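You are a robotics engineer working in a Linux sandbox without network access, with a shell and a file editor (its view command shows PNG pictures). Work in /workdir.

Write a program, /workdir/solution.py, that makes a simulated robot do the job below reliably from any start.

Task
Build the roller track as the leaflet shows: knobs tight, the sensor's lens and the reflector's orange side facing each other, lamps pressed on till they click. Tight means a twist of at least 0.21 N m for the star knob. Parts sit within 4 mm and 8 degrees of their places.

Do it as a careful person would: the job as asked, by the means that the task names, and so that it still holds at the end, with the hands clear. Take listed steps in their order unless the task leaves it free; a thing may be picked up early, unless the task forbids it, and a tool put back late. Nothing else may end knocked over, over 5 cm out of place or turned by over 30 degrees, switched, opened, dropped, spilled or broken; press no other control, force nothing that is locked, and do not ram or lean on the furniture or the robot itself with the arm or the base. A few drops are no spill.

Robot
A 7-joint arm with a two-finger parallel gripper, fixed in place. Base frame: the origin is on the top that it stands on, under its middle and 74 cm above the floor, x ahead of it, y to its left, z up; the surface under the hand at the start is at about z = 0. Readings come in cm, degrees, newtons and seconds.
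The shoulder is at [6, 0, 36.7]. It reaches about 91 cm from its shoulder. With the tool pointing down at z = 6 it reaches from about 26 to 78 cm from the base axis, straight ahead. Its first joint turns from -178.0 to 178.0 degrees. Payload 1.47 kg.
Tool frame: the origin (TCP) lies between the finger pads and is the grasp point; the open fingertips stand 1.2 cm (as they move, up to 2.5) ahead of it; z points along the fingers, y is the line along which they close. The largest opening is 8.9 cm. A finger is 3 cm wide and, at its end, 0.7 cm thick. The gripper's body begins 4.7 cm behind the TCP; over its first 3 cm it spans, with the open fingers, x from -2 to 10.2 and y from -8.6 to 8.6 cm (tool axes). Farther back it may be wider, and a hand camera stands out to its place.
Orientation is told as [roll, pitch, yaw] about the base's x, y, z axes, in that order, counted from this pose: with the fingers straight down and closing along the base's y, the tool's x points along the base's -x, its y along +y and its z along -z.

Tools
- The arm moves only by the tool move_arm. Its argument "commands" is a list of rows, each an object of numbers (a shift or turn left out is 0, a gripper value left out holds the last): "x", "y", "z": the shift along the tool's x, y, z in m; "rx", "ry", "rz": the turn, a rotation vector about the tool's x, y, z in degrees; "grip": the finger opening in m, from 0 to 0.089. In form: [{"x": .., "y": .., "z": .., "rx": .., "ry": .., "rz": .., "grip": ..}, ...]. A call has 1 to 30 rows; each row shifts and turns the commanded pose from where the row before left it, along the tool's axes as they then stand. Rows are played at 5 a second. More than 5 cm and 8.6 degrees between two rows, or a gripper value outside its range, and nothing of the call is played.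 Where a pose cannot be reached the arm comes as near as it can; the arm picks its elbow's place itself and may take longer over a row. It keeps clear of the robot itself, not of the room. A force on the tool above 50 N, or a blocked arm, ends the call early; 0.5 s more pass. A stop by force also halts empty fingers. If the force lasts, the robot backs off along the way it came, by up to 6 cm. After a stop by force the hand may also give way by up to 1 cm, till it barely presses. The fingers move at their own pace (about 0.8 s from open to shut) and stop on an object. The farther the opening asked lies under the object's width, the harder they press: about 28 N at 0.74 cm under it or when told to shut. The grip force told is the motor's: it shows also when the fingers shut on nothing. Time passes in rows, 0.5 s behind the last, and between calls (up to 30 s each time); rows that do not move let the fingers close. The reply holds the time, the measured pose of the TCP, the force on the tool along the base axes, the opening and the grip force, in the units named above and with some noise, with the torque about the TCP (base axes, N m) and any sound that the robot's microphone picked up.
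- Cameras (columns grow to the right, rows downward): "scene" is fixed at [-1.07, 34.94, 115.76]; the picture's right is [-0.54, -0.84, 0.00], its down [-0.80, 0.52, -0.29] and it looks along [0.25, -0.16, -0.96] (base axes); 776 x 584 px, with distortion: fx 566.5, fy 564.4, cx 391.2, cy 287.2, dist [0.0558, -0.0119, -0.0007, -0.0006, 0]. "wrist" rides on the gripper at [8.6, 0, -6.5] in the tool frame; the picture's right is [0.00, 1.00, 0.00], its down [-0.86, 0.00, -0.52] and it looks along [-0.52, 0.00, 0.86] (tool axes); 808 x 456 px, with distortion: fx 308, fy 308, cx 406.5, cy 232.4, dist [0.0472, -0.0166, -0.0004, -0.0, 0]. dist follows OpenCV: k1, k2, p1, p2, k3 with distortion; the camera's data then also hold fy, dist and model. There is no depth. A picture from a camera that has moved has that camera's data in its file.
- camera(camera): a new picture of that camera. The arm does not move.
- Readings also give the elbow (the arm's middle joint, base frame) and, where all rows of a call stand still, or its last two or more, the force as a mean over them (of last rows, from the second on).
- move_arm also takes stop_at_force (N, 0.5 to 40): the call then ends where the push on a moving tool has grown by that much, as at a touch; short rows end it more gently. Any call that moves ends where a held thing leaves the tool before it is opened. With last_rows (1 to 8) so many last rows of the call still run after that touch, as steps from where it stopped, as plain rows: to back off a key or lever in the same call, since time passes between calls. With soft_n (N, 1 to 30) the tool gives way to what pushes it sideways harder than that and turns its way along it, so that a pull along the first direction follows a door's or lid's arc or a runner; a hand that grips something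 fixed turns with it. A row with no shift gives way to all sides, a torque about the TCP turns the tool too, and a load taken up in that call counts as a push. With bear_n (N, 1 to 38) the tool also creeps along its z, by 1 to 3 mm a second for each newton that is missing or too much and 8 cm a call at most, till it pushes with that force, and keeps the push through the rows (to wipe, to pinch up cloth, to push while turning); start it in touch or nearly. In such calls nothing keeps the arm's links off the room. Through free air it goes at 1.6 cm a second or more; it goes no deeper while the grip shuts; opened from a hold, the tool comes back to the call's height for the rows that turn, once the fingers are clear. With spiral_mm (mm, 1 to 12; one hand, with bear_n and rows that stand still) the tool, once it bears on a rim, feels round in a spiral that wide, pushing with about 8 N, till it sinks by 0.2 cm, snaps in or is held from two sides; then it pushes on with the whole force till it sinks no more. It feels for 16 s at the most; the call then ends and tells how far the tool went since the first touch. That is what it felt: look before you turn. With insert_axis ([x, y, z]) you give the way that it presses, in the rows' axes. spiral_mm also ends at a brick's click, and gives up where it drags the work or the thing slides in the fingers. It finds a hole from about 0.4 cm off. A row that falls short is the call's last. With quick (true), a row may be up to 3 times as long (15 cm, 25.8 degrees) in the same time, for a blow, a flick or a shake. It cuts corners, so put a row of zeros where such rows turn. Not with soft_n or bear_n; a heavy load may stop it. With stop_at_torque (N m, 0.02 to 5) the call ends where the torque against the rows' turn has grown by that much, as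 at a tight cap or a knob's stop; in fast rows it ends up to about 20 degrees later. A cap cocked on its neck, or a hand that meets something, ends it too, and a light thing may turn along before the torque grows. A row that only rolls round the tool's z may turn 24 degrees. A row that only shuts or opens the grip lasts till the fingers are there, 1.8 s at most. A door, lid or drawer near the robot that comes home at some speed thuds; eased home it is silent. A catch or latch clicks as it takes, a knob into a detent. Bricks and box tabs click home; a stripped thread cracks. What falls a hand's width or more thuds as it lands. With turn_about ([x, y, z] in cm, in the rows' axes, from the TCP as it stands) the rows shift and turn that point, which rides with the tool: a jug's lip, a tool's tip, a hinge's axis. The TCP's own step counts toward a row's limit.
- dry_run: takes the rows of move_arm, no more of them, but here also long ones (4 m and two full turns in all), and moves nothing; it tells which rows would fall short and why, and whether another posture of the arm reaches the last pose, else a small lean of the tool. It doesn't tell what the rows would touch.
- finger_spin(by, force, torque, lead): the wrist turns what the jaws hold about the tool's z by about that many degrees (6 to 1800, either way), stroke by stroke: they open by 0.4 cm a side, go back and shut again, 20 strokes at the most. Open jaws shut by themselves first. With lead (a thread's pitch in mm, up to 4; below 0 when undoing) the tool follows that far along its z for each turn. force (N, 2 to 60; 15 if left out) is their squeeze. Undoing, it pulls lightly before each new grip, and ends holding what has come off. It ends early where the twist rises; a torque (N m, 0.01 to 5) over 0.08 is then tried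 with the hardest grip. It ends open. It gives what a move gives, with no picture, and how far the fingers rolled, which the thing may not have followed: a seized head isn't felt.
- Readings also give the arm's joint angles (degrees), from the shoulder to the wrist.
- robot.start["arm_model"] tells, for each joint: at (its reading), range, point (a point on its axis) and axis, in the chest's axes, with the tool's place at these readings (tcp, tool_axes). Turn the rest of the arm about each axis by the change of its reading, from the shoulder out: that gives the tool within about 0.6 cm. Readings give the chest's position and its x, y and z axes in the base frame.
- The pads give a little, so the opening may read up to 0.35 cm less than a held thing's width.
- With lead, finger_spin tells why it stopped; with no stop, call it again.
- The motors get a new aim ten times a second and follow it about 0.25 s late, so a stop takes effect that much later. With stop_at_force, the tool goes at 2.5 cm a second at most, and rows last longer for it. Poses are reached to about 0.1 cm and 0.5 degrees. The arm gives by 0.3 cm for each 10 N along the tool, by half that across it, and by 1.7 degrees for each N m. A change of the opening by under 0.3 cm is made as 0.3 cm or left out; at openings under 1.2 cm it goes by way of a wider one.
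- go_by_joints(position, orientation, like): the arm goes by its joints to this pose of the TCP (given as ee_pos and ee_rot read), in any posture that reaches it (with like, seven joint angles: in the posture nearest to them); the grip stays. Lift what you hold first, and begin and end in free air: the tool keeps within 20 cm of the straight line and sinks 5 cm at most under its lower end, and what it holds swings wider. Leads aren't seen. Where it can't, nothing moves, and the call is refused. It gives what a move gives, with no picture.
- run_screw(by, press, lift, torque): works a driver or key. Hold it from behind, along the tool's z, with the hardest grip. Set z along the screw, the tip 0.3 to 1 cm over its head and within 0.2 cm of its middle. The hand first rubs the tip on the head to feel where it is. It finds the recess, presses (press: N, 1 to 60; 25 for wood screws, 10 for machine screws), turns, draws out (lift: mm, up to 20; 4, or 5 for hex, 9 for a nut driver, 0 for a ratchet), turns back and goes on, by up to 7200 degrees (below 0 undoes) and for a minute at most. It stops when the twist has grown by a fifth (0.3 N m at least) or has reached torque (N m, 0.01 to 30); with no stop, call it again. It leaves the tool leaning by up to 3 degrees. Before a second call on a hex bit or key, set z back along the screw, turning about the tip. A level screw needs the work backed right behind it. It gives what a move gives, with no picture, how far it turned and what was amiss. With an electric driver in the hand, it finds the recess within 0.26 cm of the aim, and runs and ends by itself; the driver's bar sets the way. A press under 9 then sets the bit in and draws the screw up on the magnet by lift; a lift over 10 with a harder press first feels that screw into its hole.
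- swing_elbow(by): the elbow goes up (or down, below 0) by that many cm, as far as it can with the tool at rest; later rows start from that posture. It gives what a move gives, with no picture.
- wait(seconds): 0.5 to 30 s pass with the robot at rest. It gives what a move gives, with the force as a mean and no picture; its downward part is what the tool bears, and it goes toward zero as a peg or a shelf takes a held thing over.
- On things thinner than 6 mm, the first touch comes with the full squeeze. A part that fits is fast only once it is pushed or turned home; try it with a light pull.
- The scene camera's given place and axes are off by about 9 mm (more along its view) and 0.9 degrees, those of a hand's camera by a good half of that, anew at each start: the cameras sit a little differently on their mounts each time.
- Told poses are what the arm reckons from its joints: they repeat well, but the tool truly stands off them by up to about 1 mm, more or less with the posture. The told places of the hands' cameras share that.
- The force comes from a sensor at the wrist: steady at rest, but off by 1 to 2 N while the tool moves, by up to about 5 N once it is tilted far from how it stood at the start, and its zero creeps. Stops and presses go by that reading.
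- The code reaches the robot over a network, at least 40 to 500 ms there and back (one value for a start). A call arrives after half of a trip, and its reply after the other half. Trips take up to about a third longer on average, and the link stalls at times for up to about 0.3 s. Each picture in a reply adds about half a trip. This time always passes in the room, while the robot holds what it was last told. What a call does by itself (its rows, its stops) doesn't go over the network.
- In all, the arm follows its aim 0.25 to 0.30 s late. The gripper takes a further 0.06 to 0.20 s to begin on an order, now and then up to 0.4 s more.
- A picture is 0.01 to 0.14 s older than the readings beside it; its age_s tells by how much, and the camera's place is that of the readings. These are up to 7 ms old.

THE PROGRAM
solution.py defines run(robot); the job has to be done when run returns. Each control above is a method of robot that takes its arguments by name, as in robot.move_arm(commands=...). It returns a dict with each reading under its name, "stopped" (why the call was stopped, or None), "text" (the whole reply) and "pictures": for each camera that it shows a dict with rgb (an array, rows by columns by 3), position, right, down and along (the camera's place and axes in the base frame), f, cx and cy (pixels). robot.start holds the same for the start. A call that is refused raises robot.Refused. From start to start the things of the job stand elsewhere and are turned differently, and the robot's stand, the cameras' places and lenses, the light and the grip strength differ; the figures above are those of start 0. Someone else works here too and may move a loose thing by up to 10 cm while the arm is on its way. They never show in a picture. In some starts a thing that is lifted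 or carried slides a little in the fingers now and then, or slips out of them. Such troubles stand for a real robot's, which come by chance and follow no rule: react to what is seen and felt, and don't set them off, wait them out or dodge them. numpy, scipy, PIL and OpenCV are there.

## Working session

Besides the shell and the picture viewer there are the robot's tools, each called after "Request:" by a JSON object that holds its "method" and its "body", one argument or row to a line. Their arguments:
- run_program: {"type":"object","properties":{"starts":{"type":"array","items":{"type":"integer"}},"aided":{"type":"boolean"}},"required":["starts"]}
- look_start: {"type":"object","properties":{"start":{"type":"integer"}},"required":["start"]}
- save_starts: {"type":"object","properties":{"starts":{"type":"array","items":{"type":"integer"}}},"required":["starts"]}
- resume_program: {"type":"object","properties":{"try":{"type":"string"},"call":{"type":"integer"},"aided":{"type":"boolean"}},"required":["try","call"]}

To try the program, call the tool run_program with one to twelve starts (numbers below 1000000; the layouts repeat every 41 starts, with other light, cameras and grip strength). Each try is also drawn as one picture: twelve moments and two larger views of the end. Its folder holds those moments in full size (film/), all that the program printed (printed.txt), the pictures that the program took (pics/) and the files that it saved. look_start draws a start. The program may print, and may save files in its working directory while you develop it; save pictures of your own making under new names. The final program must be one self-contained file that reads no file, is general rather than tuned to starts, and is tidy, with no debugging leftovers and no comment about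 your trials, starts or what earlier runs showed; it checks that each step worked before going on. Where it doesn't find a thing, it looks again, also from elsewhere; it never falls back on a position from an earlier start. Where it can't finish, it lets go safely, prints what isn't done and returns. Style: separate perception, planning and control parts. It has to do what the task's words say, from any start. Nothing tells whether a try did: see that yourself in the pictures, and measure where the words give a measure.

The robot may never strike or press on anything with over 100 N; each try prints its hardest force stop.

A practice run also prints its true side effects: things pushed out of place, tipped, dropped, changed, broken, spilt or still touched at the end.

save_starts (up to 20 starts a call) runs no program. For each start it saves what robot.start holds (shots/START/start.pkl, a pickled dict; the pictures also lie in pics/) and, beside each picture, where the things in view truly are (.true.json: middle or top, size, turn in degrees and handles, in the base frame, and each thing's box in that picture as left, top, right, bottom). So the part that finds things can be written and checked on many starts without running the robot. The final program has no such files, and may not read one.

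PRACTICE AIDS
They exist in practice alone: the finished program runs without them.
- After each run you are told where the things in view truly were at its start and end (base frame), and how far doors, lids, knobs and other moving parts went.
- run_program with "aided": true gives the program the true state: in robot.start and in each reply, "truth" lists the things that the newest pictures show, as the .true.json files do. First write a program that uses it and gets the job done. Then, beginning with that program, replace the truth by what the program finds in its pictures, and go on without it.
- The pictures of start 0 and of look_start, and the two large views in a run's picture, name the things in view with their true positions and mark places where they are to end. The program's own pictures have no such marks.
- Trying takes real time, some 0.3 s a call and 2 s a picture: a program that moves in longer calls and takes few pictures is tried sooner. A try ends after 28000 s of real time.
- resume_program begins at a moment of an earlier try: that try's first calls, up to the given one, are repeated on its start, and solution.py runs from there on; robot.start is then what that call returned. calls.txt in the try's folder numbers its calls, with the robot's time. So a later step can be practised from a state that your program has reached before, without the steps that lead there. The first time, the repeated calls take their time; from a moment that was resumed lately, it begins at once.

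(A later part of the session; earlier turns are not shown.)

Request:
{"method": "run_program", "body": {
  "starts": [97,104,86,83,84,88,90,92,95,99,100,94],
  "aided": true
}}

```text
start 97: the program ran to its end; ended at 2083 s after 647 calls; force stops 0; side effects: none; picture: runs/037_start97/film.png
truly, at the start (base frame, cm): steel roller middle [23.4, 52.8, 2.4], turned 13.0 degrees; steel roller middle [27.4, 53.8, 2.4], turned 13.0 degrees; steel roller middle [35.6, 55.7, 2.4], turned 13.0 degrees; steel roller middle [39.7, 56.7, 2.4], turned 13.0 degrees; steel roller middle [47.9, 58.6, 2.4], turned 13.0 degrees; steel roller middle [52.0, 59.6, 2.4], turned 13.0 degrees; brake roller middle [8.1, 47.2, 1.2], turned 35.0 degrees; brake roller middle [43.8, 57.6, 2.4], turned 13.0 degrees; end stop middle [55.3, 60.4, 4.3], turned 13.0 degrees; guide rail middle [34.4, -7.2, 1.2], turned 1.0 degrees; guide rail middle [35.5, -12.9, 1.2], turned 0.0 degrees; parcel sensor middle [45.4, -34.0, 4.0], turned 122.0 degrees; reflector middle [42.3, -30.6, 4.0], turned -179.0 degrees; star knob middle [38.5, -34.5, 1.5], turned 31.0 degrees; star knob middle [48.1, -18.6, 2.7], turned -156.0 degrees; star knob middle [29.5, -32.8, 1.5], turned 121.0 degrees
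truly, at the end (base frame, cm): steel roller middle [32.5, 36.8, 5.3], turned -90.0 degrees; steel roller middle [32.6, 32.3, 5.3], turned -90.0 degrees; steel roller middle [32.5, 27.6, 5.3], turned -90.0 degrees; steel roller middle [32.6, 23.0, 5.3], turned -90.0 degrees; steel roller middle [32.6, 18.4, 5.3], turned -90.0 degrees; steel roller middle [32.6, 13.8, 5.3], turned -90.0 degrees; brake roller middle [32.5, 9.2, 5.3], turned -90.0 degrees; brake roller middle [32.6, 4.6, 5.3], turned -90.0 degrees; end stop middle [32.4, 0.4, 6.5], turned 90.0 degrees; guide rail middle [42.0, 20.8, 7.4], turned 90.0 degrees; guide rail middle [23.0, 20.7, 7.4], turned -90.0 degrees; parcel sensor middle [20.0, 15.0, 8.2], turned 90.0 degrees; reflector middle [45.1, 15.0, 8.2], turned -90.0 degrees; star knob middle [22.5, 7.2, 8.4], turned -80.0 degrees; star knob middle [42.5, 7.2, 8.4], turned -172.0 degrees; star knob middle [22.5, 34.2, 8.4], turned 141.0 degrees
Looking again: the steel roller slipped out of the fingers.
Looking again: the star knob slipped out of the fingers.
The roller track is built.

start 104: the program ran to its end; ended at 2673 s after 910 calls; force stops 0; side effects: none; picture: runs/037_start104/film.png
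truly, at the start (base frame, cm): steel roller middle [12.1, 37.4, 1.7], turned 98.0 degrees; steel roller middle [23.6, 39.3, 2.4], turned 5.0 degrees; steel roller middle [32.0, 40.1, 2.4], turned 5.0 degrees; steel roller middle [36.1, 40.5, 2.4], turned 5.0 degrees; steel roller middle [59.3, 41.5, 1.2], turned 2.0 degrees; steel roller middle [48.7, 41.7, 2.4], turned 5.0 degrees; brake roller middle [27.8, 39.7, 2.4], turned 5.0 degrees; brake roller middle [40.3, 40.9, 2.4], turned 5.0 degrees; end stop middle [52.1, 42.0, 4.3], turned 5.0 degrees; guide rail middle [38.0, -21.2, 1.2], turned -2.0 degrees; guide rail middle [35.5, -27.9, 1.2], turned 0.0 degrees; parcel sensor middle [22.7, -37.9, 5.2], turned -19.0 degrees; reflector middle [49.7, -31.9, 4.0], turned 12.0 degrees; star knob middle [43.1, -37.3, 2.7], turned 159.0 degrees; star knob middle [52.2, -42.0, 1.3], turned 26.0 degrees; star knob middle [48.1, -6.7, 1.5], turned -129.0 degrees
truly, at the end (base frame, cm): steel roller middle [32.6, 8.0, 5.3], turned 90.0 degrees; steel roller middle [32.7, 17.2, 5.3], turned 90.0 degrees; steel roller middle [32.6, 21.8, 5.3], turned -90.0 degrees; steel roller middle [32.6, 12.6, 5.3], turned -90.0 degrees; steel roller middle [32.6, -1.2, 5.3], turned -90.0 degrees; steel roller middle [32.6, 3.4, 5.3], turned -90.0 degrees; brake roller middle [32.7, -5.8, 5.3], turned -90.0 degrees; brake roller middle [32.6, -10.4, 5.3], turned -90.0 degrees; end stop middle [32.5, -14.5, 6.5], turned -90.0 degrees; guide rail middle [42.1, 5.7, 7.4], turned 90.0 degrees; guide rail middle [23.0, 5.8, 7.4], turned -90.0 degrees; parcel sensor middle [19.9, 0.0, 8.2], turned 90.0 degrees; reflector middle [45.1, 0.0, 8.2], turned -90.0 degrees; star knob middle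 [42.5, -7.8, 8.4], turned -168.0 degrees; star knob middle [22.5, -7.8, 8.4], turned -3.0 degrees; star knob middle [22.5, 19.2, 8.4], turned 29.0 degrees
Looking again: the steel roller slipped out of the fingers.
Looking again: the guide rail slipped out of the fingers.
Looking again: the guide rail is not where it was.
Looking again: the reflector slipped out of the fingers.
Looking again: the green lamp slipped out of the fingers.
The roller track is built.

start 86: the program ran to its end; ended at 2202 s after 897 calls; force stops 0; side effects: track sensor on the floor; picture: runs/037_start86/film.png
truly, at the start (base frame, cm): steel roller middle [36.2, 33.4, 1.2], turned 166.0 degrees; steel roller middle [43.1, 20.6, 2.4], turned -45.0 degrees; steel roller middle [49.1, 14.7, 2.4], turned -45.0 degrees; steel roller middle [52.1, 11.7, 2.4], turned -45.0 degrees; steel roller middle [58.1, 5.8, 2.4], turned -45.0 degrees; steel roller middle [73.9, -11.8, 1.2], turned -178.0 degrees; brake roller middle [27.8, 10.8, 1.2], turned 42.0 degrees; brake roller middle [55.1, 8.8, 2.4], turned -45.0 degrees; end stop middle [63.5, 0.5, 4.3], turned -45.0 degrees; guide rail middle [14.7, -38.6, 1.2], turned -44.0 degrees; guide rail middle [8.4, -39.8, 1.2], turned -45.0 degrees; parcel sensor middle [-17.3, -44.8, 4.0], turned 135.0 degrees; reflector middle [24.7, -57.8, 4.0], turned -25.0 degrees; star knob middle [-13.0, -28.8, 1.5], turned 160.0 degrees; star knob middle [30.0, -41.1, 1.5], turned 3.0 degrees; star knob middle [20.1, -32.4, 1.5], turned 118.0 degrees
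truly, at the end (base frame, cm): steel roller middle [25.7, -20.3, 5.3], turned 45.0 degrees; steel roller middle [32.2, -13.8, 5.3], turned -135.0 degrees; steel roller middle [38.7, -7.3, 5.3], turned -135.0 degrees; steel roller middle [42.0, -4.1, 5.3], turned -135.0 degrees; steel roller middle [35.4, -10.6, 5.3], turned -135.0 degrees; steel roller middle [28.9, -17.0, 5.3], turned 45.0 degrees; brake roller middle [22.4, -23.6, 5.3], turned 45.0 degrees; brake roller middle [19.2, -26.8, 5.3], turned -135.0 degrees; end stop middle [16.3, -29.7, 6.5], turned -135.0 degrees; guide rail middle [37.3, -22.3, 7.4], turned 45.0 degrees; guide rail middle [23.8, -8.7, 7.4], turned -135.0 degrees; reflector middle [35.4, -28.4, 8.2], turned -135.0 degrees; star knob middle [33.0, 1.2, 8.4], turned -10.0 degrees; star knob middle [13.9, -17.9, 8.4], turned 106.0 degrees; star knob middle [28.1, -32.0, 8.4], turned -170.0 degrees; star knob middle [47.2, -13.0, 8.4], turned 70.0 degrees
Looking again: the steel roller slipped out of the fingers.
Looking again: the brake roller slipped out of the fingers.
Looking again: the brake roller slipped out of the fingers.
Looking again: the sensor is not where it was.
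Not done: sensor, green lamp, red lamp.

start 83: the program ran to its end; ended at 2808 s after 936 calls; force stops 0; side effects: none; picture: runs/037_start83/film.png
truly, at the start (base frame, cm): steel roller middle [19.8, 44.5, 2.4], turned 3.0 degrees; steel roller middle [24.0, 44.7, 2.4], turned 3.0 degrees; steel roller middle [9.5, 43.8, 1.2], turned 158.0 degrees; steel roller middle [36.6, 45.3, 2.4], turned 3.0 degrees; steel roller middle [44.9, 45.8, 2.4], turned 3.0 degrees; steel roller middle [59.5, 48.2, 1.2], turned 12.0 degrees; brake roller middle [13.8, 29.4, 1.4], turned -97.0 degrees; brake roller middle [40.8, 45.6, 2.4], turned 3.0 degrees; end stop middle [52.5, 46.1, 4.3], turned 3.0 degrees; guide rail middle [29.7, -17.2, 1.2], turned 2.0 degrees; guide rail middle [35.5, -22.9, 1.2], turned 0.0 degrees; parcel sensor middle [17.3, -37.6, 1.0], turned -62.0 degrees; reflector middle [41.6, -42.6, 4.0], turned 20.0 degrees; star knob middle [47.2, -43.8, 1.5], turned -47.0 degrees; star knob middle [36.5, -45.8, 1.5], turned 118.0 degrees; star knob middle [47.0, -1.3, 1.5], turned 87.0 degrees
truly, at the end (base frame, cm): steel roller middle [32.6, 17.7, 5.3], turned -90.0 degrees; steel roller middle [32.4, 26.8, 5.3], turned -90.0 degrees; steel roller middle [32.5, 8.5, 5.3], turned 90.0 degrees; steel roller middle [32.5, 22.2, 5.3], turned -90.0 degrees; steel roller middle [32.5, 13.0, 5.3], turned -90.0 degrees; steel roller middle [32.4, 3.8, 5.3], turned -90.0 degrees; brake roller middle [32.5, -5.4, 5.3], turned -90.0 degrees; brake roller middle [32.5, -0.8, 5.3], turned -90.0 degrees; end stop middle [32.3, -9.6, 6.5], turned -90.0 degrees; guide rail middle [42.0, 10.7, 7.4], turned 90.0 degrees; guide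 rail middle [23.0, 10.7, 7.4], turned -90.0 degrees; parcel sensor middle [19.9, 5.1, 8.2], turned 90.0 degrees; reflector middle [45.0, 5.1, 8.2], turned -90.0 degrees; star knob middle [22.5, -2.8, 8.4], turned -149.0 degrees; star knob middle [22.5, 24.2, 8.4], turned 129.0 degrees; star knob middle [42.5, 24.2, 8.4], turned 24.0 degrees
Looking again: the brake roller slipped out of the fingers.
Looking again: the brake roller slipped out of the fingers.
Looking again: the star knob slipped out of the fingers.
Looking again: the fingers did not close on the star knob.
Not done: green lamp, red lamp.

start 84: the program ran to its end; ended at 1449 s after 671 calls; force stops 0; side effects: none; picture: runs/037_start84/film.png
truly, at the start (base frame, cm): steel roller middle [10.1, 43.0, 1.2], turned 178.0 degrees; steel roller middle [25.9, 43.1, 2.4], turned 3.0 degrees; steel roller middle [34.3, 43.5, 2.4], turned 3.0 degrees; steel roller middle [38.5, 43.8, 2.4], turned 3.0 degrees; steel roller middle [46.9, 44.2, 2.4], turned 3.0 degrees; steel roller middle [51.1, 44.4, 2.4], turned 3.0 degrees; brake roller middle [30.1, 43.3, 2.4], turned 3.0 degrees; brake roller middle [42.7, 44.0, 2.4], turned 3.0 degrees; end stop middle [54.5, 44.6, 4.3], turned 3.0 degrees; guide rail middle [36.6, -17.2, 1.2], turned -1.0 degrees; guide rail middle [35.5, -22.9, 1.2], turned 0.0 degrees; parcel sensor middle [16.0, -35.3, 4.0], turned -98.0 degrees; reflector middle [28.2, -31.3, 5.2], turned 87.0 degrees; star knob middle [44.5, -44.5, 1.5], turned 151.0 degrees; star knob middle [35.6, -42.5, 1.5], turned 128.0 degrees; star knob middle [47.2, -3.6, 1.5], turned -7.0 degrees
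truly, at the end (base frame, cm): steel roller middle [32.5, 3.8, 5.3], turned 90.0 degrees; steel roller middle [32.5, 22.2, 5.3], turned -90.0 degrees; steel roller middle [32.5, 26.8, 5.3], turned -90.0 degrees; steel roller middle [32.5, 17.6, 5.3], turned -90.0 degrees; steel roller middle [32.4, 13.0, 5.3], turned -90.0 degrees; steel roller middle [32.5, 8.4, 5.3], turned -90.0 degrees; brake roller middle [32.5, -0.8, 5.3], turned -90.0 degrees; brake roller middle [32.5, -5.4, 5.3], turned -90.0 degrees; end stop middle [61.9, 44.0, 0.2], turned 96.0 degrees; guide rail middle [36.6, -17.2, 1.2], turned -1.0 degrees; guide rail middle [35.5, -22.9, 1.2], turned 0.0 degrees; parcel sensor middle [16.0, -35.3, 4.0], turned -98.0 degrees; reflector middle [28.2, -31.3, 5.2], turned 87.0 degrees; star knob middle [44.5, -44.5, 1.5], turned 151.0 degrees; star knob middle [35.6, -42.5, 1.5], turned 128.0 degrees; star knob middle [47.2, -3.6, 1.5], turned -7.0 degrees
Looking again: the fingers did not close on the steel roller.
Looking again: the end stop slipped out of the fingers.
Looking again: the end stop does not sit as it should.
Looking again: the end stop did not get to its place.
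Looking again: the end stop was left where the hand was.
Looking again: the fingers did not get to the end stop.
Looking again: the fingers did not get to the end stop.
Looking again: the fingers did not get to the end stop.
Looking again: the fingers did not get to the end stop.
Looking again: the fingers did not get to the end stop.
Looking again: the fingers did not get to the end stop.
Looking again: the fingers did not get to the end stop.
Looking again: the fingers did not get to the end stop.
Looking again: the fingers did not get to the end stop.
Looking again: the fingers did not get to the end stop.
Looking again: the fingers did not get to the end stop.
Looking again: the fingers did not get to the end stop.
Looking again: the fingers did not get to the end stop.
Not done: end stop, far guide rail, near guide rail, star knob 1, star knob 2, star knob 3, star knob 4, reflector, sensor, green lamp, red lamp.

start 88: the program ran to its end; ended at 2034 s after 720 calls; force stops 0; side effects: none; picture: runs/037_start88/film.png
truly, at the start (base frame, cm): steel roller middle [9.9, 53.2, 1.2], turned 148.0 degrees; steel roller middle [31.1, 51.6, 2.4], turned 2.0 degrees; steel roller middle [39.5, 51.9, 2.4], turned 2.0 degrees; steel roller middle [19.9, 36.2, 1.2], turned -94.0 degrees; steel roller middle [52.1, 52.3, 2.4], turned 2.0 degrees; steel roller middle [56.3, 52.5, 2.4], turned 2.0 degrees; brake roller middle [35.3, 51.7, 2.4], turned 2.0 degrees; brake roller middle [47.0, 28.4, 1.2], turned 1.0 degrees; end stop middle [59.7, 52.6, 4.3], turned 2.0 degrees; guide rail middle [35.7, -12.2, 1.2], turned -2.0 degrees; guide rail middle [35.5, -17.9, 1.2], turned 0.0 degrees; parcel sensor middle [49.1, -39.3, 4.0], turned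 179.0 degrees; reflector middle [51.9, -27.7, 4.0], turned -52.0 degrees; star knob middle [38.5, -4.7, 1.5], turned 94.0 degrees; star knob middle [37.4, -40.7, 1.5], turned 41.0 degrees; star knob middle [50.5, -2.8, 1.5], turned -127.0 degrees
truly, at the end (base frame, cm): steel roller middle [32.5, 13.4, 5.3], turned 90.0 degrees; steel roller middle [32.6, 27.2, 5.3], turned -90.0 degrees; steel roller middle [32.5, 22.6, 5.3], turned 90.0 degrees; steel roller middle [32.5, 31.8, 5.3], turned 90.0 degrees; steel roller middle [32.5, 18.0, 5.3], turned -90.0 degrees; steel roller middle [32.5, 8.9, 5.3], turned -90.0 degrees; brake roller middle [32.5, -0.3, 5.3], turned -90.0 degrees; brake roller middle [32.5, 4.2, 5.3], turned -90.0 degrees; end stop middle [32.5, -4.5, 6.5], turned 90.0 degrees; guide rail middle [41.9, 15.7, 7.4], turned 90.0 degrees; guide rail middle [22.9, 15.7, 7.4], turned -90.0 degrees; parcel sensor middle [19.9, 10.0, 8.2], turned 90.0 degrees; reflector middle [45.0, 10.0, 8.2], turned -90.0 degrees; star knob middle [22.5, 29.2, 8.4], turned 41.0 degrees; star knob middle [22.5, 2.2, 8.4], turned 3.0 degrees; star knob middle [42.5, 2.2, 8.4], turned 170.0 degrees
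Looking again: the steel roller slipped out of the fingers.
Looking again: the reflector slipped out of the fingers.
The roller track is built.

start 90: the program ran to its end; ended at 2004 s after 719 calls; force stops 0; side effects: none; picture: runs/037_start90/film.png
truly, at the start (base frame, cm): steel roller middle [9.3, 60.0, 1.2], turned 37.0 degrees; steel roller middle [23.6, 56.7, 2.4], turned -2.0 degrees; steel roller middle [32.0, 56.4, 2.4], turned -2.0 degrees; steel roller middle [36.2, 56.2, 2.4], turned -2.0 degrees; steel roller middle [44.6, 56.0, 2.4], turned -2.0 degrees; steel roller middle [60.4, 55.6, 1.2], turned 7.0 degrees; brake roller middle [27.8, 56.5, 2.4], turned -2.0 degrees; brake roller middle [40.4, 56.1, 2.4], turned -2.0 degrees; end stop middle [52.2, 55.7, 4.3], turned -2.0 degrees; guide rail middle [33.2, -6.1, 1.2], turned 4.0 degrees; guide rail middle [37.1, -13.0, 1.2], turned -1.0 degrees; parcel sensor middle [25.3, -36.3, 4.0], turned -156.0 degrees; reflector middle [52.0, -27.4, 4.0], turned -158.0 degrees; star knob middle [45.8, -34.9, 1.5], turned 28.0 degrees; star knob middle [52.1, -19.6, 1.5], turned -13.0 degrees; signal lamp middle [36.7, -35.6, 1.9], turned -2.0 degrees
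truly, at the end (base frame, cm): steel roller middle [32.6, 13.8, 5.3], turned -90.0 degrees; steel roller middle [32.4, 27.6, 5.3], turned 90.0 degrees; steel roller middle [32.6, 36.9, 5.3], turned -90.0 degrees; steel roller middle [32.6, 32.3, 5.3], turned -90.0 degrees; steel roller middle [32.7, 23.0, 5.3], turned -90.0 degrees; steel roller middle [32.5, 18.4, 5.3], turned -90.0 degrees; brake roller middle [32.6, 9.2, 5.3], turned -90.0 degrees; brake roller middle [32.6, 4.7, 5.3], turned -90.0 degrees; end stop middle [32.5, 0.5, 6.5], turned 90.0 degrees; guide rail middle [42.1, 20.8, 7.4], turned 90.0 degrees; guide rail middle [23.1, 20.8, 7.4], turned -90.0 degrees; parcel sensor middle [20.0, 15.0, 8.2], turned 90.0 degrees; reflector middle [45.1, 15.1, 8.2], turned -90.0 degrees; star knob middle [42.5, 7.2, 8.4], turned 175.0 degrees; star knob middle [22.5, 7.2, 8.4], turned -13.0 degrees; star knob middle [22.5, 34.2, 8.4], turned -80.0 degrees
Looking again: the steel roller slipped out of the fingers.
Looking again: the guide rail slipped out of the fingers.
Looking again: the star knob slipped out of the fingers.
The roller track is built.

start 92: the program ran to its end; ended at 2821 s after 1033 calls; force stops 0; side effects: none; picture: runs/037_start92/film.png
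truly, at the start (base frame, cm): steel roller middle [3.5, 39.3, 1.2], turned 35.0 degrees; steel roller middle [16.6, 46.6, 2.4], turned -7.0 degrees; steel roller middle [32.6, 27.4, 1.2], turned -91.0 degrees; steel roller middle [29.2, 45.1, 2.4], turned -7.0 degrees; steel roller middle [37.5, 44.2, 2.4], turned -7.0 degrees; steel roller middle [58.8, 48.0, 1.2], turned -4.0 degrees; brake roller middle [6.2, 54.0, 1.7], turned -132.0 degrees; brake roller middle [33.3, 44.7, 2.4], turned -7.0 degrees; end stop middle [45.0, 43.3, 4.3], turned -7.0 degrees; guide rail middle [30.4, -16.4, 1.2], turned -1.0 degrees; guide rail middle [36.1, -22.8, 1.2], turned 0.0 degrees; parcel sensor middle [52.5, -42.2, 4.0], turned -26.0 degrees; reflector middle [20.0, -34.9, 4.0], turned 34.0 degrees; star knob middle [27.7, -9.2, 1.5], turned 44.0 degrees; star knob middle [37.9, -36.6, 2.7], turned 156.0 degrees; star knob middle [50.0, -3.1, 1.5], turned -107.0 degrees
truly, at the end (base frame, cm): steel roller middle [32.5, 8.5, 5.3], turned -90.0 degrees; steel roller middle [32.5, 13.0, 5.3], turned -90.0 degrees; steel roller middle [32.5, 26.8, 5.3], turned -90.0 degrees; steel roller middle [32.6, 22.2, 5.3], turned -90.0 degrees; steel roller middle [32.6, 17.6, 5.3], turned -90.0 degrees; steel roller middle [32.6, 3.8, 5.3], turned -90.0 degrees; brake roller middle [32.6, -5.4, 5.3], turned 90.0 degrees; brake roller middle [32.6, -0.8, 5.3], turned -90.0 degrees; end stop middle [32.5, -9.5, 6.5], turned -90.0 degrees; guide rail middle [42.1, 10.7, 7.4], turned 90.0 degrees; guide rail middle [23.1, 10.8, 7.4], turned -90.0 degrees; parcel sensor middle [52.5, -42.2, 4.0], turned -26.0 degrees; reflector middle [20.0, -34.9, 4.0], turned 34.0 degrees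; star knob middle [22.5, 24.2, 8.4], turned -101.0 degrees; star knob middle [42.5, -2.8, 8.4], turned 170.0 degrees; star knob middle [42.5, 24.2, 8.4], turned -159.0 degrees
Looking again: the steel roller slipped out of the fingers.
Looking again: the brake roller slipped out of the fingers.
Looking again: the guide rail slipped out of the fingers.
Looking again: the guide rail slipped out of the fingers.
Looking again: the guide rail does not sit as it should.
Looking again: the star knob did not get to its place.
Looking again: the star knob was left where the hand was.
Looking again: the star knob does not sit as it should.
Looking again: the star knob is caught.
Looking again: the star knob is caught.
Looking again: the star knob is caught.
Looking again: the star knob is caught.
Looking again: the star knob is caught.
Looking again: the star knob is caught.
Looking again: the star knob is caught.
Looking again: the star knob is caught.
Looking again: the star knob is caught.
Looking again: the star knob is caught.
Looking again: the star knob is caught.
Looking again: the star knob is caught.
Looking again: the star knob is caught.
Not done: star knob 4, reflector, sensor, green lamp, red lamp.

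start 95: the program ran to its end; ended at 2358 s after 900 calls; force stops 0; side effects: none; picture: runs/037_start95/film.png
truly, at the start (base frame, cm): steel roller middle [6.0, 43.9, 1.7], turned -135.0 degrees; steel roller middle [15.8, 45.3, 2.4], turned 1.0 degrees; steel roller middle [24.2, 45.4, 2.4], turned 1.0 degrees; steel roller middle [28.4, 45.4, 2.4], turned 1.0 degrees; steel roller middle [36.8, 45.5, 2.4], turned 1.0 degrees; steel roller middle [58.7, 48.4, 1.2], turned -161.0 degrees; brake roller middle [20.0, 45.3, 2.4], turned 1.0 degrees; brake roller middle [32.6, 45.5, 2.4], turned 1.0 degrees; end stop middle [44.4, 45.6, 4.3], turned 1.0 degrees; guide rail middle [39.3, -15.7, 1.2], turned 5.0 degrees; guide rail middle [36.3, -22.7, 1.2], turned 0.0 degrees; parcel sensor middle [15.2, -35.9, 4.0], turned 167.0 degrees; reflector middle [29.3, -33.7, 5.2], turned 32.0 degrees; star knob middle [36.8, -36.5, 2.7], turned 52.0 degrees; star knob middle [20.0, -26.3, 1.5], turned 92.0 degrees; star knob middle [35.0, 0.2, 1.5], turned 86.0 degrees
truly, at the end (base frame, cm): steel roller middle [32.5, 8.4, 5.3], turned 90.0 degrees; steel roller middle [32.5, 13.0, 5.3], turned -90.0 degrees; steel roller middle [32.4, 17.6, 5.3], turned -90.0 degrees; steel roller middle [32.6, 26.8, 5.3], turned -90.0 degrees; steel roller middle [32.5, 22.2, 5.3], turned -90.0 degrees; steel roller middle [32.5, 3.8, 5.3], turned 90.0 degrees; brake roller middle [32.5, -5.4, 5.3], turned -90.0 degrees; brake roller middle [32.5, -0.8, 5.3], turned -90.0 degrees; end stop middle [32.6, -9.5, 6.5], turned 90.0 degrees; guide rail middle [42.0, 10.6, 7.4], turned 90.0 degrees; guide rail middle [23.0, 10.7, 7.4], turned -90.0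 degrees; parcel sensor middle [20.0, 5.0, 8.2], turned 90.0 degrees; reflector middle [45.1, 5.0, 8.2], turned -90.0 degrees; star knob middle [22.5, 24.2, 8.4], turned -125.0 degrees; star knob middle [42.5, -2.8, 8.4], turned 16.0 degrees; star knob middle [42.5, 24.2, 8.4], turned 165.0 degrees
Looking again: the steel roller slipped out of the fingers.
Looking again: the end stop slipped out of the fingers.
Looking again: the end stop did not get to its place.
Looking again: the end stop was left where the hand was.
Looking again: the end stop did not get to its place.
Looking again: the end stop was left where the hand was.
Looking again: the end stop slipped out of the fingers.
Looking again: the end stop slipped out of the fingers.
Looking again: the end stop does not sit as it should.
Looking again: the star knob slipped out of the fingers.
Looking again: the green lamp slipped out of the fingers.
The roller track is built.

start 99: the program ran to its end; ended at 2116 s after 664 calls; force stops 0; side effects: none; picture: runs/037_start99/film.png
truly, at the start (base frame, cm): steel roller middle [2.5, 44.3, 1.2], turned 90.0 degrees; steel roller middle [16.8, 46.5, 2.4], turned -9.0 degrees; steel roller middle [25.1, 45.1, 2.4], turned -9.0 degrees; steel roller middle [59.5, 48.1, 1.2], turned -159.0 degrees; steel roller middle [37.5, 43.2, 2.4], turned -9.0 degrees; steel roller middle [41.7, 42.5, 2.4], turned -9.0 degrees; brake roller middle [20.9, 45.8, 2.4], turned -9.0 degrees; brake roller middle [33.4, 43.8, 2.4], turned -9.0 degrees; end stop middle [45.0, 42.0, 4.3], turned -9.0 degrees; guide rail middle [43.5, -17.0, 1.2], turned 0.0 degrees; guide rail middle [35.5, -22.9, 1.2], turned 0.0 degrees; parcel sensor middle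 [19.5, -42.2, 4.0], turned 165.0 degrees; reflector middle [33.6, -30.2, 5.2], turned -105.0 degrees; star knob middle [32.3, -10.8, 1.5], turned 10.0 degrees; star knob middle [51.9, -35.0, 1.5], turned 19.0 degrees; star knob middle [53.6, -29.0, 1.5], turned -75.0 degrees
truly, at the end (base frame, cm): steel roller middle [32.5, 8.5, 5.3], turned 90.0 degrees; steel roller middle [32.6, 13.1, 5.3], turned -90.0 degrees; steel roller middle [32.6, 17.6, 5.3], turned -90.0 degrees; steel roller middle [32.7, 3.9, 5.3], turned 90.0 degrees; steel roller middle [32.5, 26.9, 5.3], turned -90.0 degrees; steel roller middle [32.6, 22.3, 5.3], turned -90.0 degrees; brake roller middle [32.6, -5.3, 5.3], turned -90.0 degrees; brake roller middle [32.6, -0.8, 5.3], turned -90.0 degrees; end stop middle [32.3, -9.6, 6.5], turned -90.0 degrees; guide rail middle [42.0, 10.8, 7.4], turned 90.0 degrees; guide rail middle [23.0, 10.7, 7.4], turned -90.0 degrees; parcel sensor middle [20.0, 5.1, 8.2], turned 90.0 degrees; reflector middle [45.0, 5.1, 8.2], turned -90.0 degrees; star knob middle [42.5, 24.2, 8.4], turned -112.0 degrees; star knob middle [22.5, -2.8, 8.4], turned 10.0 degrees; star knob middle [42.5, -2.8, 8.4], turned 102.0 degrees
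Looking again: the brake roller slipped out of the fingers.
Looking again: the star knob slipped out of the fingers.
Looking again: the fingers did not close on the star knob.
The roller track is built.

start 100: the program ran to its end; ended at 2300 s after 801 calls; force stops 0; side effects: none; picture: runs/037_start100/film.png
truly, at the start (base frame, cm): steel roller middle [9.1, 43.9, 1.2], turned 134.0 degrees; steel roller middle [23.2, 43.5, 2.4], turned 0.0 degrees; steel roller middle [31.6, 43.5, 2.4], turned 0.0 degrees; steel roller middle [35.8, 43.5, 2.4], turned 0.0 degrees; steel roller middle [44.2, 43.5, 2.4], turned 0.0 degrees; steel roller middle [57.7, 46.9, 1.2], turned -13.0 degrees; brake roller middle [27.4, 43.5, 2.4], turned 0.0 degrees; brake roller middle [40.0, 43.5, 2.4], turned 0.0 degrees; end stop middle [51.8, 43.5, 4.3], turned 0.0 degrees; guide rail middle [43.8, -16.1, 1.2], turned 1.0 degrees; guide rail middle [35.0, -22.0, 1.2], turned 0.0 degrees; parcel sensor middle [45.4, -41.8, 4.0], turned -45.0 degrees; reflector middle [8.9, -32.7, 4.0], turned -80.0 degrees; star knob middle [26.7, -32.0, 2.7], turned -47.0 degrees; star knob middle [28.5, -9.8, 1.5], turned 139.0 degrees; star knob middle [32.3, -45.4, 1.5], turned -95.0 degrees
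truly, at the end (base frame, cm): steel roller middle [32.6, 8.4, 5.3], turned 90.0 degrees; steel roller middle [32.5, 17.6, 5.3], turned -90.0 degrees; steel roller middle [32.6, 26.9, 5.3], turned -90.0 degrees; steel roller middle [32.6, 22.2, 5.3], turned -90.0 degrees; steel roller middle [32.5, 13.0, 5.3], turned -90.0 degrees; steel roller middle [32.6, 3.8, 5.3], turned -90.0 degrees; brake roller middle [32.5, -5.4, 5.3], turned -90.0 degrees; brake roller middle [32.6, -0.7, 5.3], turned -90.0 degrees; end stop middle [32.5, -9.5, 6.5], turned -90.0 degrees; guide rail middle [28.4, -22.1, 0.2], turned -15.0 degrees; guide rail middle [42.1, 10.8, 7.4], turned 90.0 degrees; parcel sensor middle [45.4, -41.8, 4.0], turned -45.0 degrees; reflector middle [8.9, -32.7, 4.0], turned -80.0 degrees; star knob middle [26.8, -32.9, 2.7], turned 39.0 degrees; star knob middle [-0.4, -42.4, 2.0], turned -98.0 degrees; star knob middle [32.3, -45.4, 1.5], turned -95.0 degrees
Looking again: the steel roller slipped out of the fingers.
Looking again: the guide rail slipped out of the fingers.
Looking again: the guide rail slipped out of the fingers.
Looking again: the star knob is not where it was.
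Not done: near guide rail, star knob 1, star knob 2, star knob 3, star knob 4, reflector, sensor, green lamp, red lamp.

start 94: the program ran to its end; ended at 2332 s after 751 calls; force stops 0; side effects: none; picture: runs/037_start94/film.png
truly, at the start (base frame, cm): steel roller middle [9.9, 48.4, 1.2], turned 17.0 degrees; steel roller middle [33.0, 21.4, 1.2], turned 129.0 degrees; steel roller middle [34.4, 53.0, 2.4], turned 4.0 degrees; steel roller middle [38.6, 53.3, 2.4], turned 4.0 degrees; steel roller middle [47.0, 53.9, 2.4], turned 4.0 degrees; steel roller middle [61.0, 51.0, 1.2], turned 4.0 degrees; brake roller middle [30.2, 52.7, 2.4], turned 4.0 degrees; brake roller middle [42.8, 53.6, 2.4], turned 4.0 degrees; end stop middle [54.5, 54.4, 4.3], turned 4.0 degrees; guide rail middle [29.1, -10.3, 1.2], turned -3.0 degrees; guide rail middle [34.3, -17.9, 1.2], turned 1.0 degrees; parcel sensor middle [30.6, -39.3, 4.0], turned 120.0 degrees; reflector middle [31.6, -28.6, 5.2], turned 135.0 degrees; star knob middle [14.8, -37.1, 1.5], turned 29.0 degrees; star knob middle [37.3, 2.3, 1.5], turned 165.0 degrees; star knob middle [55.2, -24.7, 1.5], turned -150.0 degrees
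truly, at the end (base frame, cm): steel roller middle [32.6, 18.0, 5.3], turned -90.0 degrees; steel roller middle [32.5, 31.8, 5.3], turned 90.0 degrees; steel roller middle [32.6, 27.2, 5.3], turned -90.0 degrees; steel roller middle [32.6, 22.6, 5.3], turned -90.0 degrees; steel roller middle [32.6, 13.4, 5.3], turned -90.0 degrees; steel roller middle [32.6, 8.8, 5.3], turned -90.0 degrees; brake roller middle [32.5, 4.2, 5.3], turned -90.0 degrees; brake roller middle [32.5, -0.3, 5.3], turned -90.0 degrees; end stop middle [32.5, -4.5, 6.5], turned -90.0 degrees; guide rail middle [42.0, 15.7, 7.4], turned 90.0 degrees; guide rail middle [23.0, 15.7, 7.4], turned -90.0 degrees; parcel sensor middle [20.0, 10.0, 8.2], turned 90.0 degrees; reflector middle [45.0, 10.0, 8.2], turned -90.0 degrees; star knob middle [22.5, 29.2, 8.4], turned 97.0 degrees; star knob middle [22.5, 2.2, 8.4], turned -131.0 degrees; star knob middle [42.5, 2.2, 8.4], turned 174.0 degrees
Looking again: the steel roller slipped out of the fingers.
Looking again: the end stop is not where it was.
Looking again: the reflector is not where it was.
Looking again: the red lamp slipped out of the fingers.
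The roller track is built.
```

```bash
cd /workdir && ls && wc -l src/*.py && cat v/lg.sh && W=200 bash v/lg.sh 037_start86 "" | tail -120
```

```text
__pycache__
ba.py
build.py
data
dev.py
ex.py
geo0.py
he0.npy
hooks.py
kin.py
m0.py
m1.py
mont.py
pfit.py
pics
poses0.pkl
probes
py
rect.py
runs
shots
solution.py
src
src_034
src_036
src_037
start0
sub.py
t.py
v
xp.py
    17 src/a_head.py
   256 src/b_geometry.py
   209 src/c_shapes.py
   296 src/d_vision.py
   412 src/e_finding.py
   223 src/f_scene.py
   163 src/g_kinematics.py
   184 src/h_routes.py
   408 src/i_grips.py
    96 src/k_arm.py
   452 src/m_job.py
  2716 total
# usage: lg.sh run_start [from-pattern] ; compact log
f=/workdir/runs/$1/log.txt
awk -v p="${2:-start}" '$0~p{f=1} f' $f | grep -v "held score\|  frame \|stop_at_force': 7" | sed 's/stopped in row/row/; s/the force on the tool changed by as much as was asked; the commanded[a-z ]*//' | cut -c1-${W:-200}
   827 #397    lowered, above -0.04
   832 #400    refit as_left guide rail score 0.97 moved [0.1  0.31] err [-0.01  0.09 -0.02]
   832 #400  ADVANCE near guide rail
   832 #400   MOVE guide rail at [  1.6 -31.2   1.2] -> near guide rail lean 0,0 cost 0.3,1.7,2.1 op 2.1,2.1 ways 2
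   843 #407    refit approach guide rail score 0.98 moved [0.06 0.13] err [-0.07 -0.05 -0.01]
   849 #409    grasped w 0.28
   871 #420    lowered, above -0.08
   876 #423    refit as_left guide rail score 0.93 moved [0.03 0.17] err [ 0.01  0.04 -0.02]
   876 #423  ADVANCE star knob 1
   876 #423   MOVE star knob at [-33.2 -48.1   1.9] -> star knob 1 lean 0,0 cost 0.3,0.2,0.0 op 4.8,4.8 ways 2
   886 #430    refit approach star knob score 0.72 moved [0.01 0.1 ] 
   892 #432    grasped w 2.9
   914 #444    lowered, above 0.66
   978 #445        finger_spin {'by': 1080, 'force': 20, 'torque': 0.3, 'lead': 1.25} [10.01 15.18 11.95] w 4.44 F [0.0, -0.6, 0.0] None [] [] 
  1039 #446        finger_spin {'by': 1080, 'force': 20, 'torque': 0.3, 'lead': 1.25} [10.03 15.22 11.61] w 4.44 F [0.1, -0.5, 0.3] None [] [] 
  1064 #447        finger_spin {'by': 1080, 'force': 20, 'torque': 0.3, 'lead': 1.25} [10.01 15.26 11.58] w 4.44 F [-0.3, -0.7, 0.2] the twist at the wrist rose to the torque asked for [] [] 
  1070 #450    refit as_left star knob score 0.45 moved [0.13 0.09] err [-0.11 -0.05  0.04]
  1070 #450  ADVANCE star knob 2
  1070 #450   MOVE star knob at [ 17.8 -16.9   1.5] -> [  3. -27.   0.] lean 31,60 cost 3.5,3.9,8.6 op 4.8,4.8 ways 2
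  1082 #457    refit approach star knob score 0.59 moved [0.11 1.19] err [ 0.08  0.01 -0.02]
  1087 #459    grasped w 2.97
  1102 #468        move_arm {'stop_at_force': 10} [  1.06 -28.64   4.14] w 2.97 F [-0.7, 0.5, -0.7] None ['heard: thud, thud'] [] 
  1104 #469    lowered, above -0.2
  1110 #472    refit as_left star knob score 0.58 moved [0.09 0.13] err [-0.01  0.02 -0.06]
  1110 #472  ADVANCE star knob 2
  1110 #472   MOVE star knob at [  3.  -27.1   1.9] -> star knob 2 lean 0,0 cost 0.3,0.0,0.0 op 4.8,4.8 ways 2
  1117 #477    refit approach star knob score 0.69 moved [0.08 0.05] err [-0.04 -0.06 -0.06]
  1123 #479    grasped w 3.01
  1139 #489    lowered, above 0.77
  1203 #490        finger_spin {'by': 1080, 'force': 20, 'torque': 0.3, 'lead': 1.25} [  9.9  -11.78  11.95] w 4.44 F [-0.3, -0.8, 0.2] None [] [] 
  1265 #491        finger_spin {'by': 1080, 'force': 20, 'torque': 0.3, 'lead': 1.25} [  9.88 -11.74  11.72] w 4.44 F [-0.1, -0.8, 0.0] None [] [] 
  1289 #492        finger_spin {'by': 1080, 'force': 20, 'torque': 0.3, 'lead': 1.25} [  9.99 -11.76  11.76] w 4.44 F [-0.3, -1.0, 0.4] the twist at the wrist rose to the torque asked for [] [] 
  1295 #495    refit as_left star knob score 0.46 moved [0.09 0.02] err [-0.12  0.04  0.04]
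  1295 #495  ADVANCE star knob 3
  1295 #495   MOVE star knob at [-21.4 -38.6   1.5] -> [-33. -48.   0.] lean 50,40 cost 0.5,6.7,4.2 op 4.8,4.8 ways 2
  1299 #498    refit approach star knob score 0.7 moved [0.04 1.66] err [-0.11  0.02 -0.02]
  1299 #498    refit strays sensor score 0.0 moved [0.01 0.  ] 
  1299 #498  SETBACK the sensor is not where it was  [('sensor', array([-13.1, -52.8,   4. ]))]
  1299 #498   look_again ['sensor'] [-13.11 -52.81   4.  ]
  1315 #511    search 5 views cpu 1.52 [] MISSING ['sensor']
  1315 #511    search 5 views cpu 4.39 [] MISSING ['sensor']
  1315 #511  SURVEY
  1352 #541    search 12 views cpu 2.08 [('green lamp', [2.4, -43.0, 3.2], 1.0, 0.64), ('red lamp', [-2.8, -51.9, 1.8], 1.0, 0.79), ('reflector', [25.8, -32.4, 4.0], 1.0, 0.6), ('star knob', [-21.4, -
  1352 #541    search 12 views cpu 1.5 [] MISSING ['sensor']
  1352 #541  ADVANCE star knob 3
  1352 #541   MOVE star knob at [-21.4 -38.5   1.5] -> [-33. -45.   0.] lean 50,40 cost 0.5,6.7,4.1 op 4.8,4.8 ways 2
  1367 #545    refit approach star knob score 0.72 moved [0.12 1.36] err [-0.14 -0.03 -0.02]
  1373 #547    grasped w 3.04
  1392 #559    lowered, above -0.07
  1398 #562    refit as_left star knob score 0.66 moved [0.35 0.07] err [ 0.04  0.02 -0.07]
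  1398 #562  ADVANCE star knob 3
  1398 #562   MOVE star knob at [-33.  -45.3   1.9] -> star knob 3 lean 0,0 cost 0.3,0.2,0.6 op 4.8,4.8 ways 2
  1401 #565    refit approach star knob score 0.61 moved [0.07 0.15] err [-0.02  0.   -0.07]
  1407 #567    grasped w 3.04
  1428 #579    lowered, above 0.65
  1493 #580        finger_spin {'by': 1080, 'force': 20, 'torque': 0.3, 'lead': 1.25} [-10.03  15.18  11.92] w 4.51 F [-0.2, -0.8, 0.2] None [] [] 
  1556 #581        finger_spin {'by': 1080, 'force': 20, 'torque': 0.3, 'lead': 1.25} [-10.    15.24  11.52] w 4.48 F [-0.2, -0.6, 0.2] None [] [] 
  1591 #582        finger_spin {'by': 1080, 'force': 20, 'torque': 0.3, 'lead': 1.25} [-10.    15.31  11.46] w 4.51 F [-0.2, -0.7, 0.2] the twist at the wrist rose to the torque asked for [] [] 
  1596 #585    refit as_left star knob score 0.48 moved [0.02 0.07] err [-0.    0.03  0.04]
  1596 #585  ADVANCE star knob 4
  1596 #585   MOVE star knob at [-23.7 -51.    1.5] -> [-24. -51.   0.] lean 40,50 cost 0.5,6.1,6.3 op 4.8,4.8 ways 2
  1606 #591    refit approach star knob score 0.69 moved [0.09 0.11] err [ 0.12  0.22 -0.01]
  1613 #593    grasped w 2.9
  1632 #605    lowered, above -0.02
  1637 #608    refit as_left star knob score 0.7 moved [0.07 0.1 ] err [-0.01  0.04 -0.07]
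  1637 #608  ADVANCE star knob 4
  1637 #608   MOVE star knob at [-24.1 -51.    1.9] -> star knob 4 lean 0,0 cost 0.3,1.1,1.0 op 4.8,4.8 ways 2
  1648 #614    refit approach star knob score 0.63 moved [0.15 0.1 ] err [-0.04 -0.11 -0.07]
  1654 #616    grasped w 3.01
  1673 #627    lowered, above 0.69
  1735 #628        finger_spin {'by': 1080, 'force': 20, 'torque': 0.3, 'lead': 1.25} [ -9.93 -11.73  11.97] w 4.48 F [-0.3, -0.7, 0.4] None [] [] 
  1797 #629        finger_spin {'by': 1080, 'force': 20, 'torque': 0.3, 'lead': 1.25} [ -9.97 -11.73  11.82] w 4.44 F [-0.1, -0.9, 0.1] None [] [] 
  1832 #630        finger_spin {'by': 1080, 'force': 20, 'torque': 0.3, 'lead': 1.25} [ -9.98 -11.76  11.82] w 4.44 F [-0.3, -0.7, 0.0] the twist at the wrist rose to the torque asked for [] [] 
  1838 #633    refit as_left star knob score 0.44 moved [0.12 0.08] err [ 0.02 -0.11  0.04]
  1838 #633  ADVANCE reflector
  1838 #633   MOVE reflector at [ 25.8 -32.4   4. ] -> reflector lean 0,0 cost 0.0,0.8,0.0 op 5.0,5.0 ways 2
  1848 #639    refit approach reflector score 0.88 moved [0.06 0.74] err [-0.06  0.04 -0.  ]
  1854 #641    grasped w 3.18
  1875 #651    lowered, above -0.07
  1881 #654    refit as_left reflector score 0.39 moved [0.05 0.4 ] err [-0.    0.09  0.  ]
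  1881 #654  ADVANCE sensor
  1881 #654   planned False cpu 0.0
  1881 #654  SURVEY
  1909 #681    search 12 views cpu 1.89 [('green lamp', [2.4, -43.0, 3.2], 1.0, 0.63), ('red lamp', [-2.8, -51.9, 1.8], 1.0, 0.76)] MISSING ['sensor']
  1909 #681    search 12 views cpu 1.59 [] MISSING ['sensor']
  1909 #681  ADVANCE sensor
  1909 #681   planned False cpu 0.0
  1909 #681  SURVEY
  1951 #710    search 12 views cpu 2.34 [('green lamp', [2.4, -43.0, 3.2], 1.0, 0.63), ('red lamp', [-2.8, -52.0, 1.8], 1.0, 0.79)] MISSING ['sensor']
  1951 #710    search 12 views cpu 1.86 [] MISSING ['sensor']
  1951 #710  ADVANCE sensor
  1951 #710   planned False cpu 0.0
  1951 #710  SURVEY
  1994 #740    search 12 views cpu 2.0 [('green lamp', [2.4, -43.0, 3.2], 1.0, 0.52), ('red lamp', [-2.8, -52.0, 1.8], 1.0, 0.75)] MISSING ['sensor']
  1994 #740   look_again ['green lamp'] [  2.36 -43.05   3.2 ]
  2018 #753    search 17 views cpu 1.22 [('green lamp', [2.4, -43.0, 3.2], 1.0, 0.65)] MISSING ['sensor']
  2018 #753    search 12 views cpu 0.89 [] MISSING ['sensor']
  2018 #753  ADVANCE sensor
  2018 #753   planned False cpu 0.0
  2018 #753  SURVEY
  2051 #783    search 12 views cpu 1.27 [('green lamp', [2.4, -43.0, 3.2], 1.0, 0.65), ('red lamp', [-2.8, -52.0, 1.8], 1.0, 0.79)] MISSING ['sensor']
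  2051 #783    search 12 views cpu 1.1 [] MISSING ['sensor']
  2051 #783  ADVANCE sensor
  2051 #783   planned False cpu 0.0
  2051 #783  SURVEY
  2094 #814    search 12 views cpu 1.11 [('green lamp', [2.4, -43.0, 3.2], 1.0, 0.63), ('red lamp', [-2.8, -51.9, 1.8], 1.0, 0.75)] MISSING ['sensor']
  2094 #814    search 12 views cpu 0.84 [] MISSING ['sensor']
  2094 #814  ADVANCE sensor
  2094 #814   planned False cpu 0.0
  2094 #814  SURVEY
  2133 #843    search 12 views cpu 1.15 [('green lamp', [2.4, -43.0, 3.2], 1.0, 0.63), ('red lamp', [-2.8, -52.0, 1.8], 1.0, 0.8)] MISSING ['sensor']
  2133 #843    search 12 views cpu 0.86 [] MISSING ['sensor']
  2133 #843  ADVANCE sensor
  2133 #843   planned False cpu 0.0
  2133 #843  SURVEY
  2173 #873    search 12 views cpu 1.87 [('green lamp', [2.3, -43.0, 3.2], 1.0, 0.52), ('red lamp', [-2.8, -51.9, 1.8], 1.0, 0.73)] MISSING ['sensor']
  2173 #873   look_again ['green lamp'] [  2.33 -43.04   3.25]
  2195 #886    search 17 views cpu 1.16 [('green lamp', [2.4, -43.0, 3.2], 1.0, 0.66)] MISSING ['sensor']
  2195 #886    search 12 views cpu 0.85 [] MISSING ['sensor']
  2202 #888  END frame [ 29.32 -16.61   0.  ] -44.98
```

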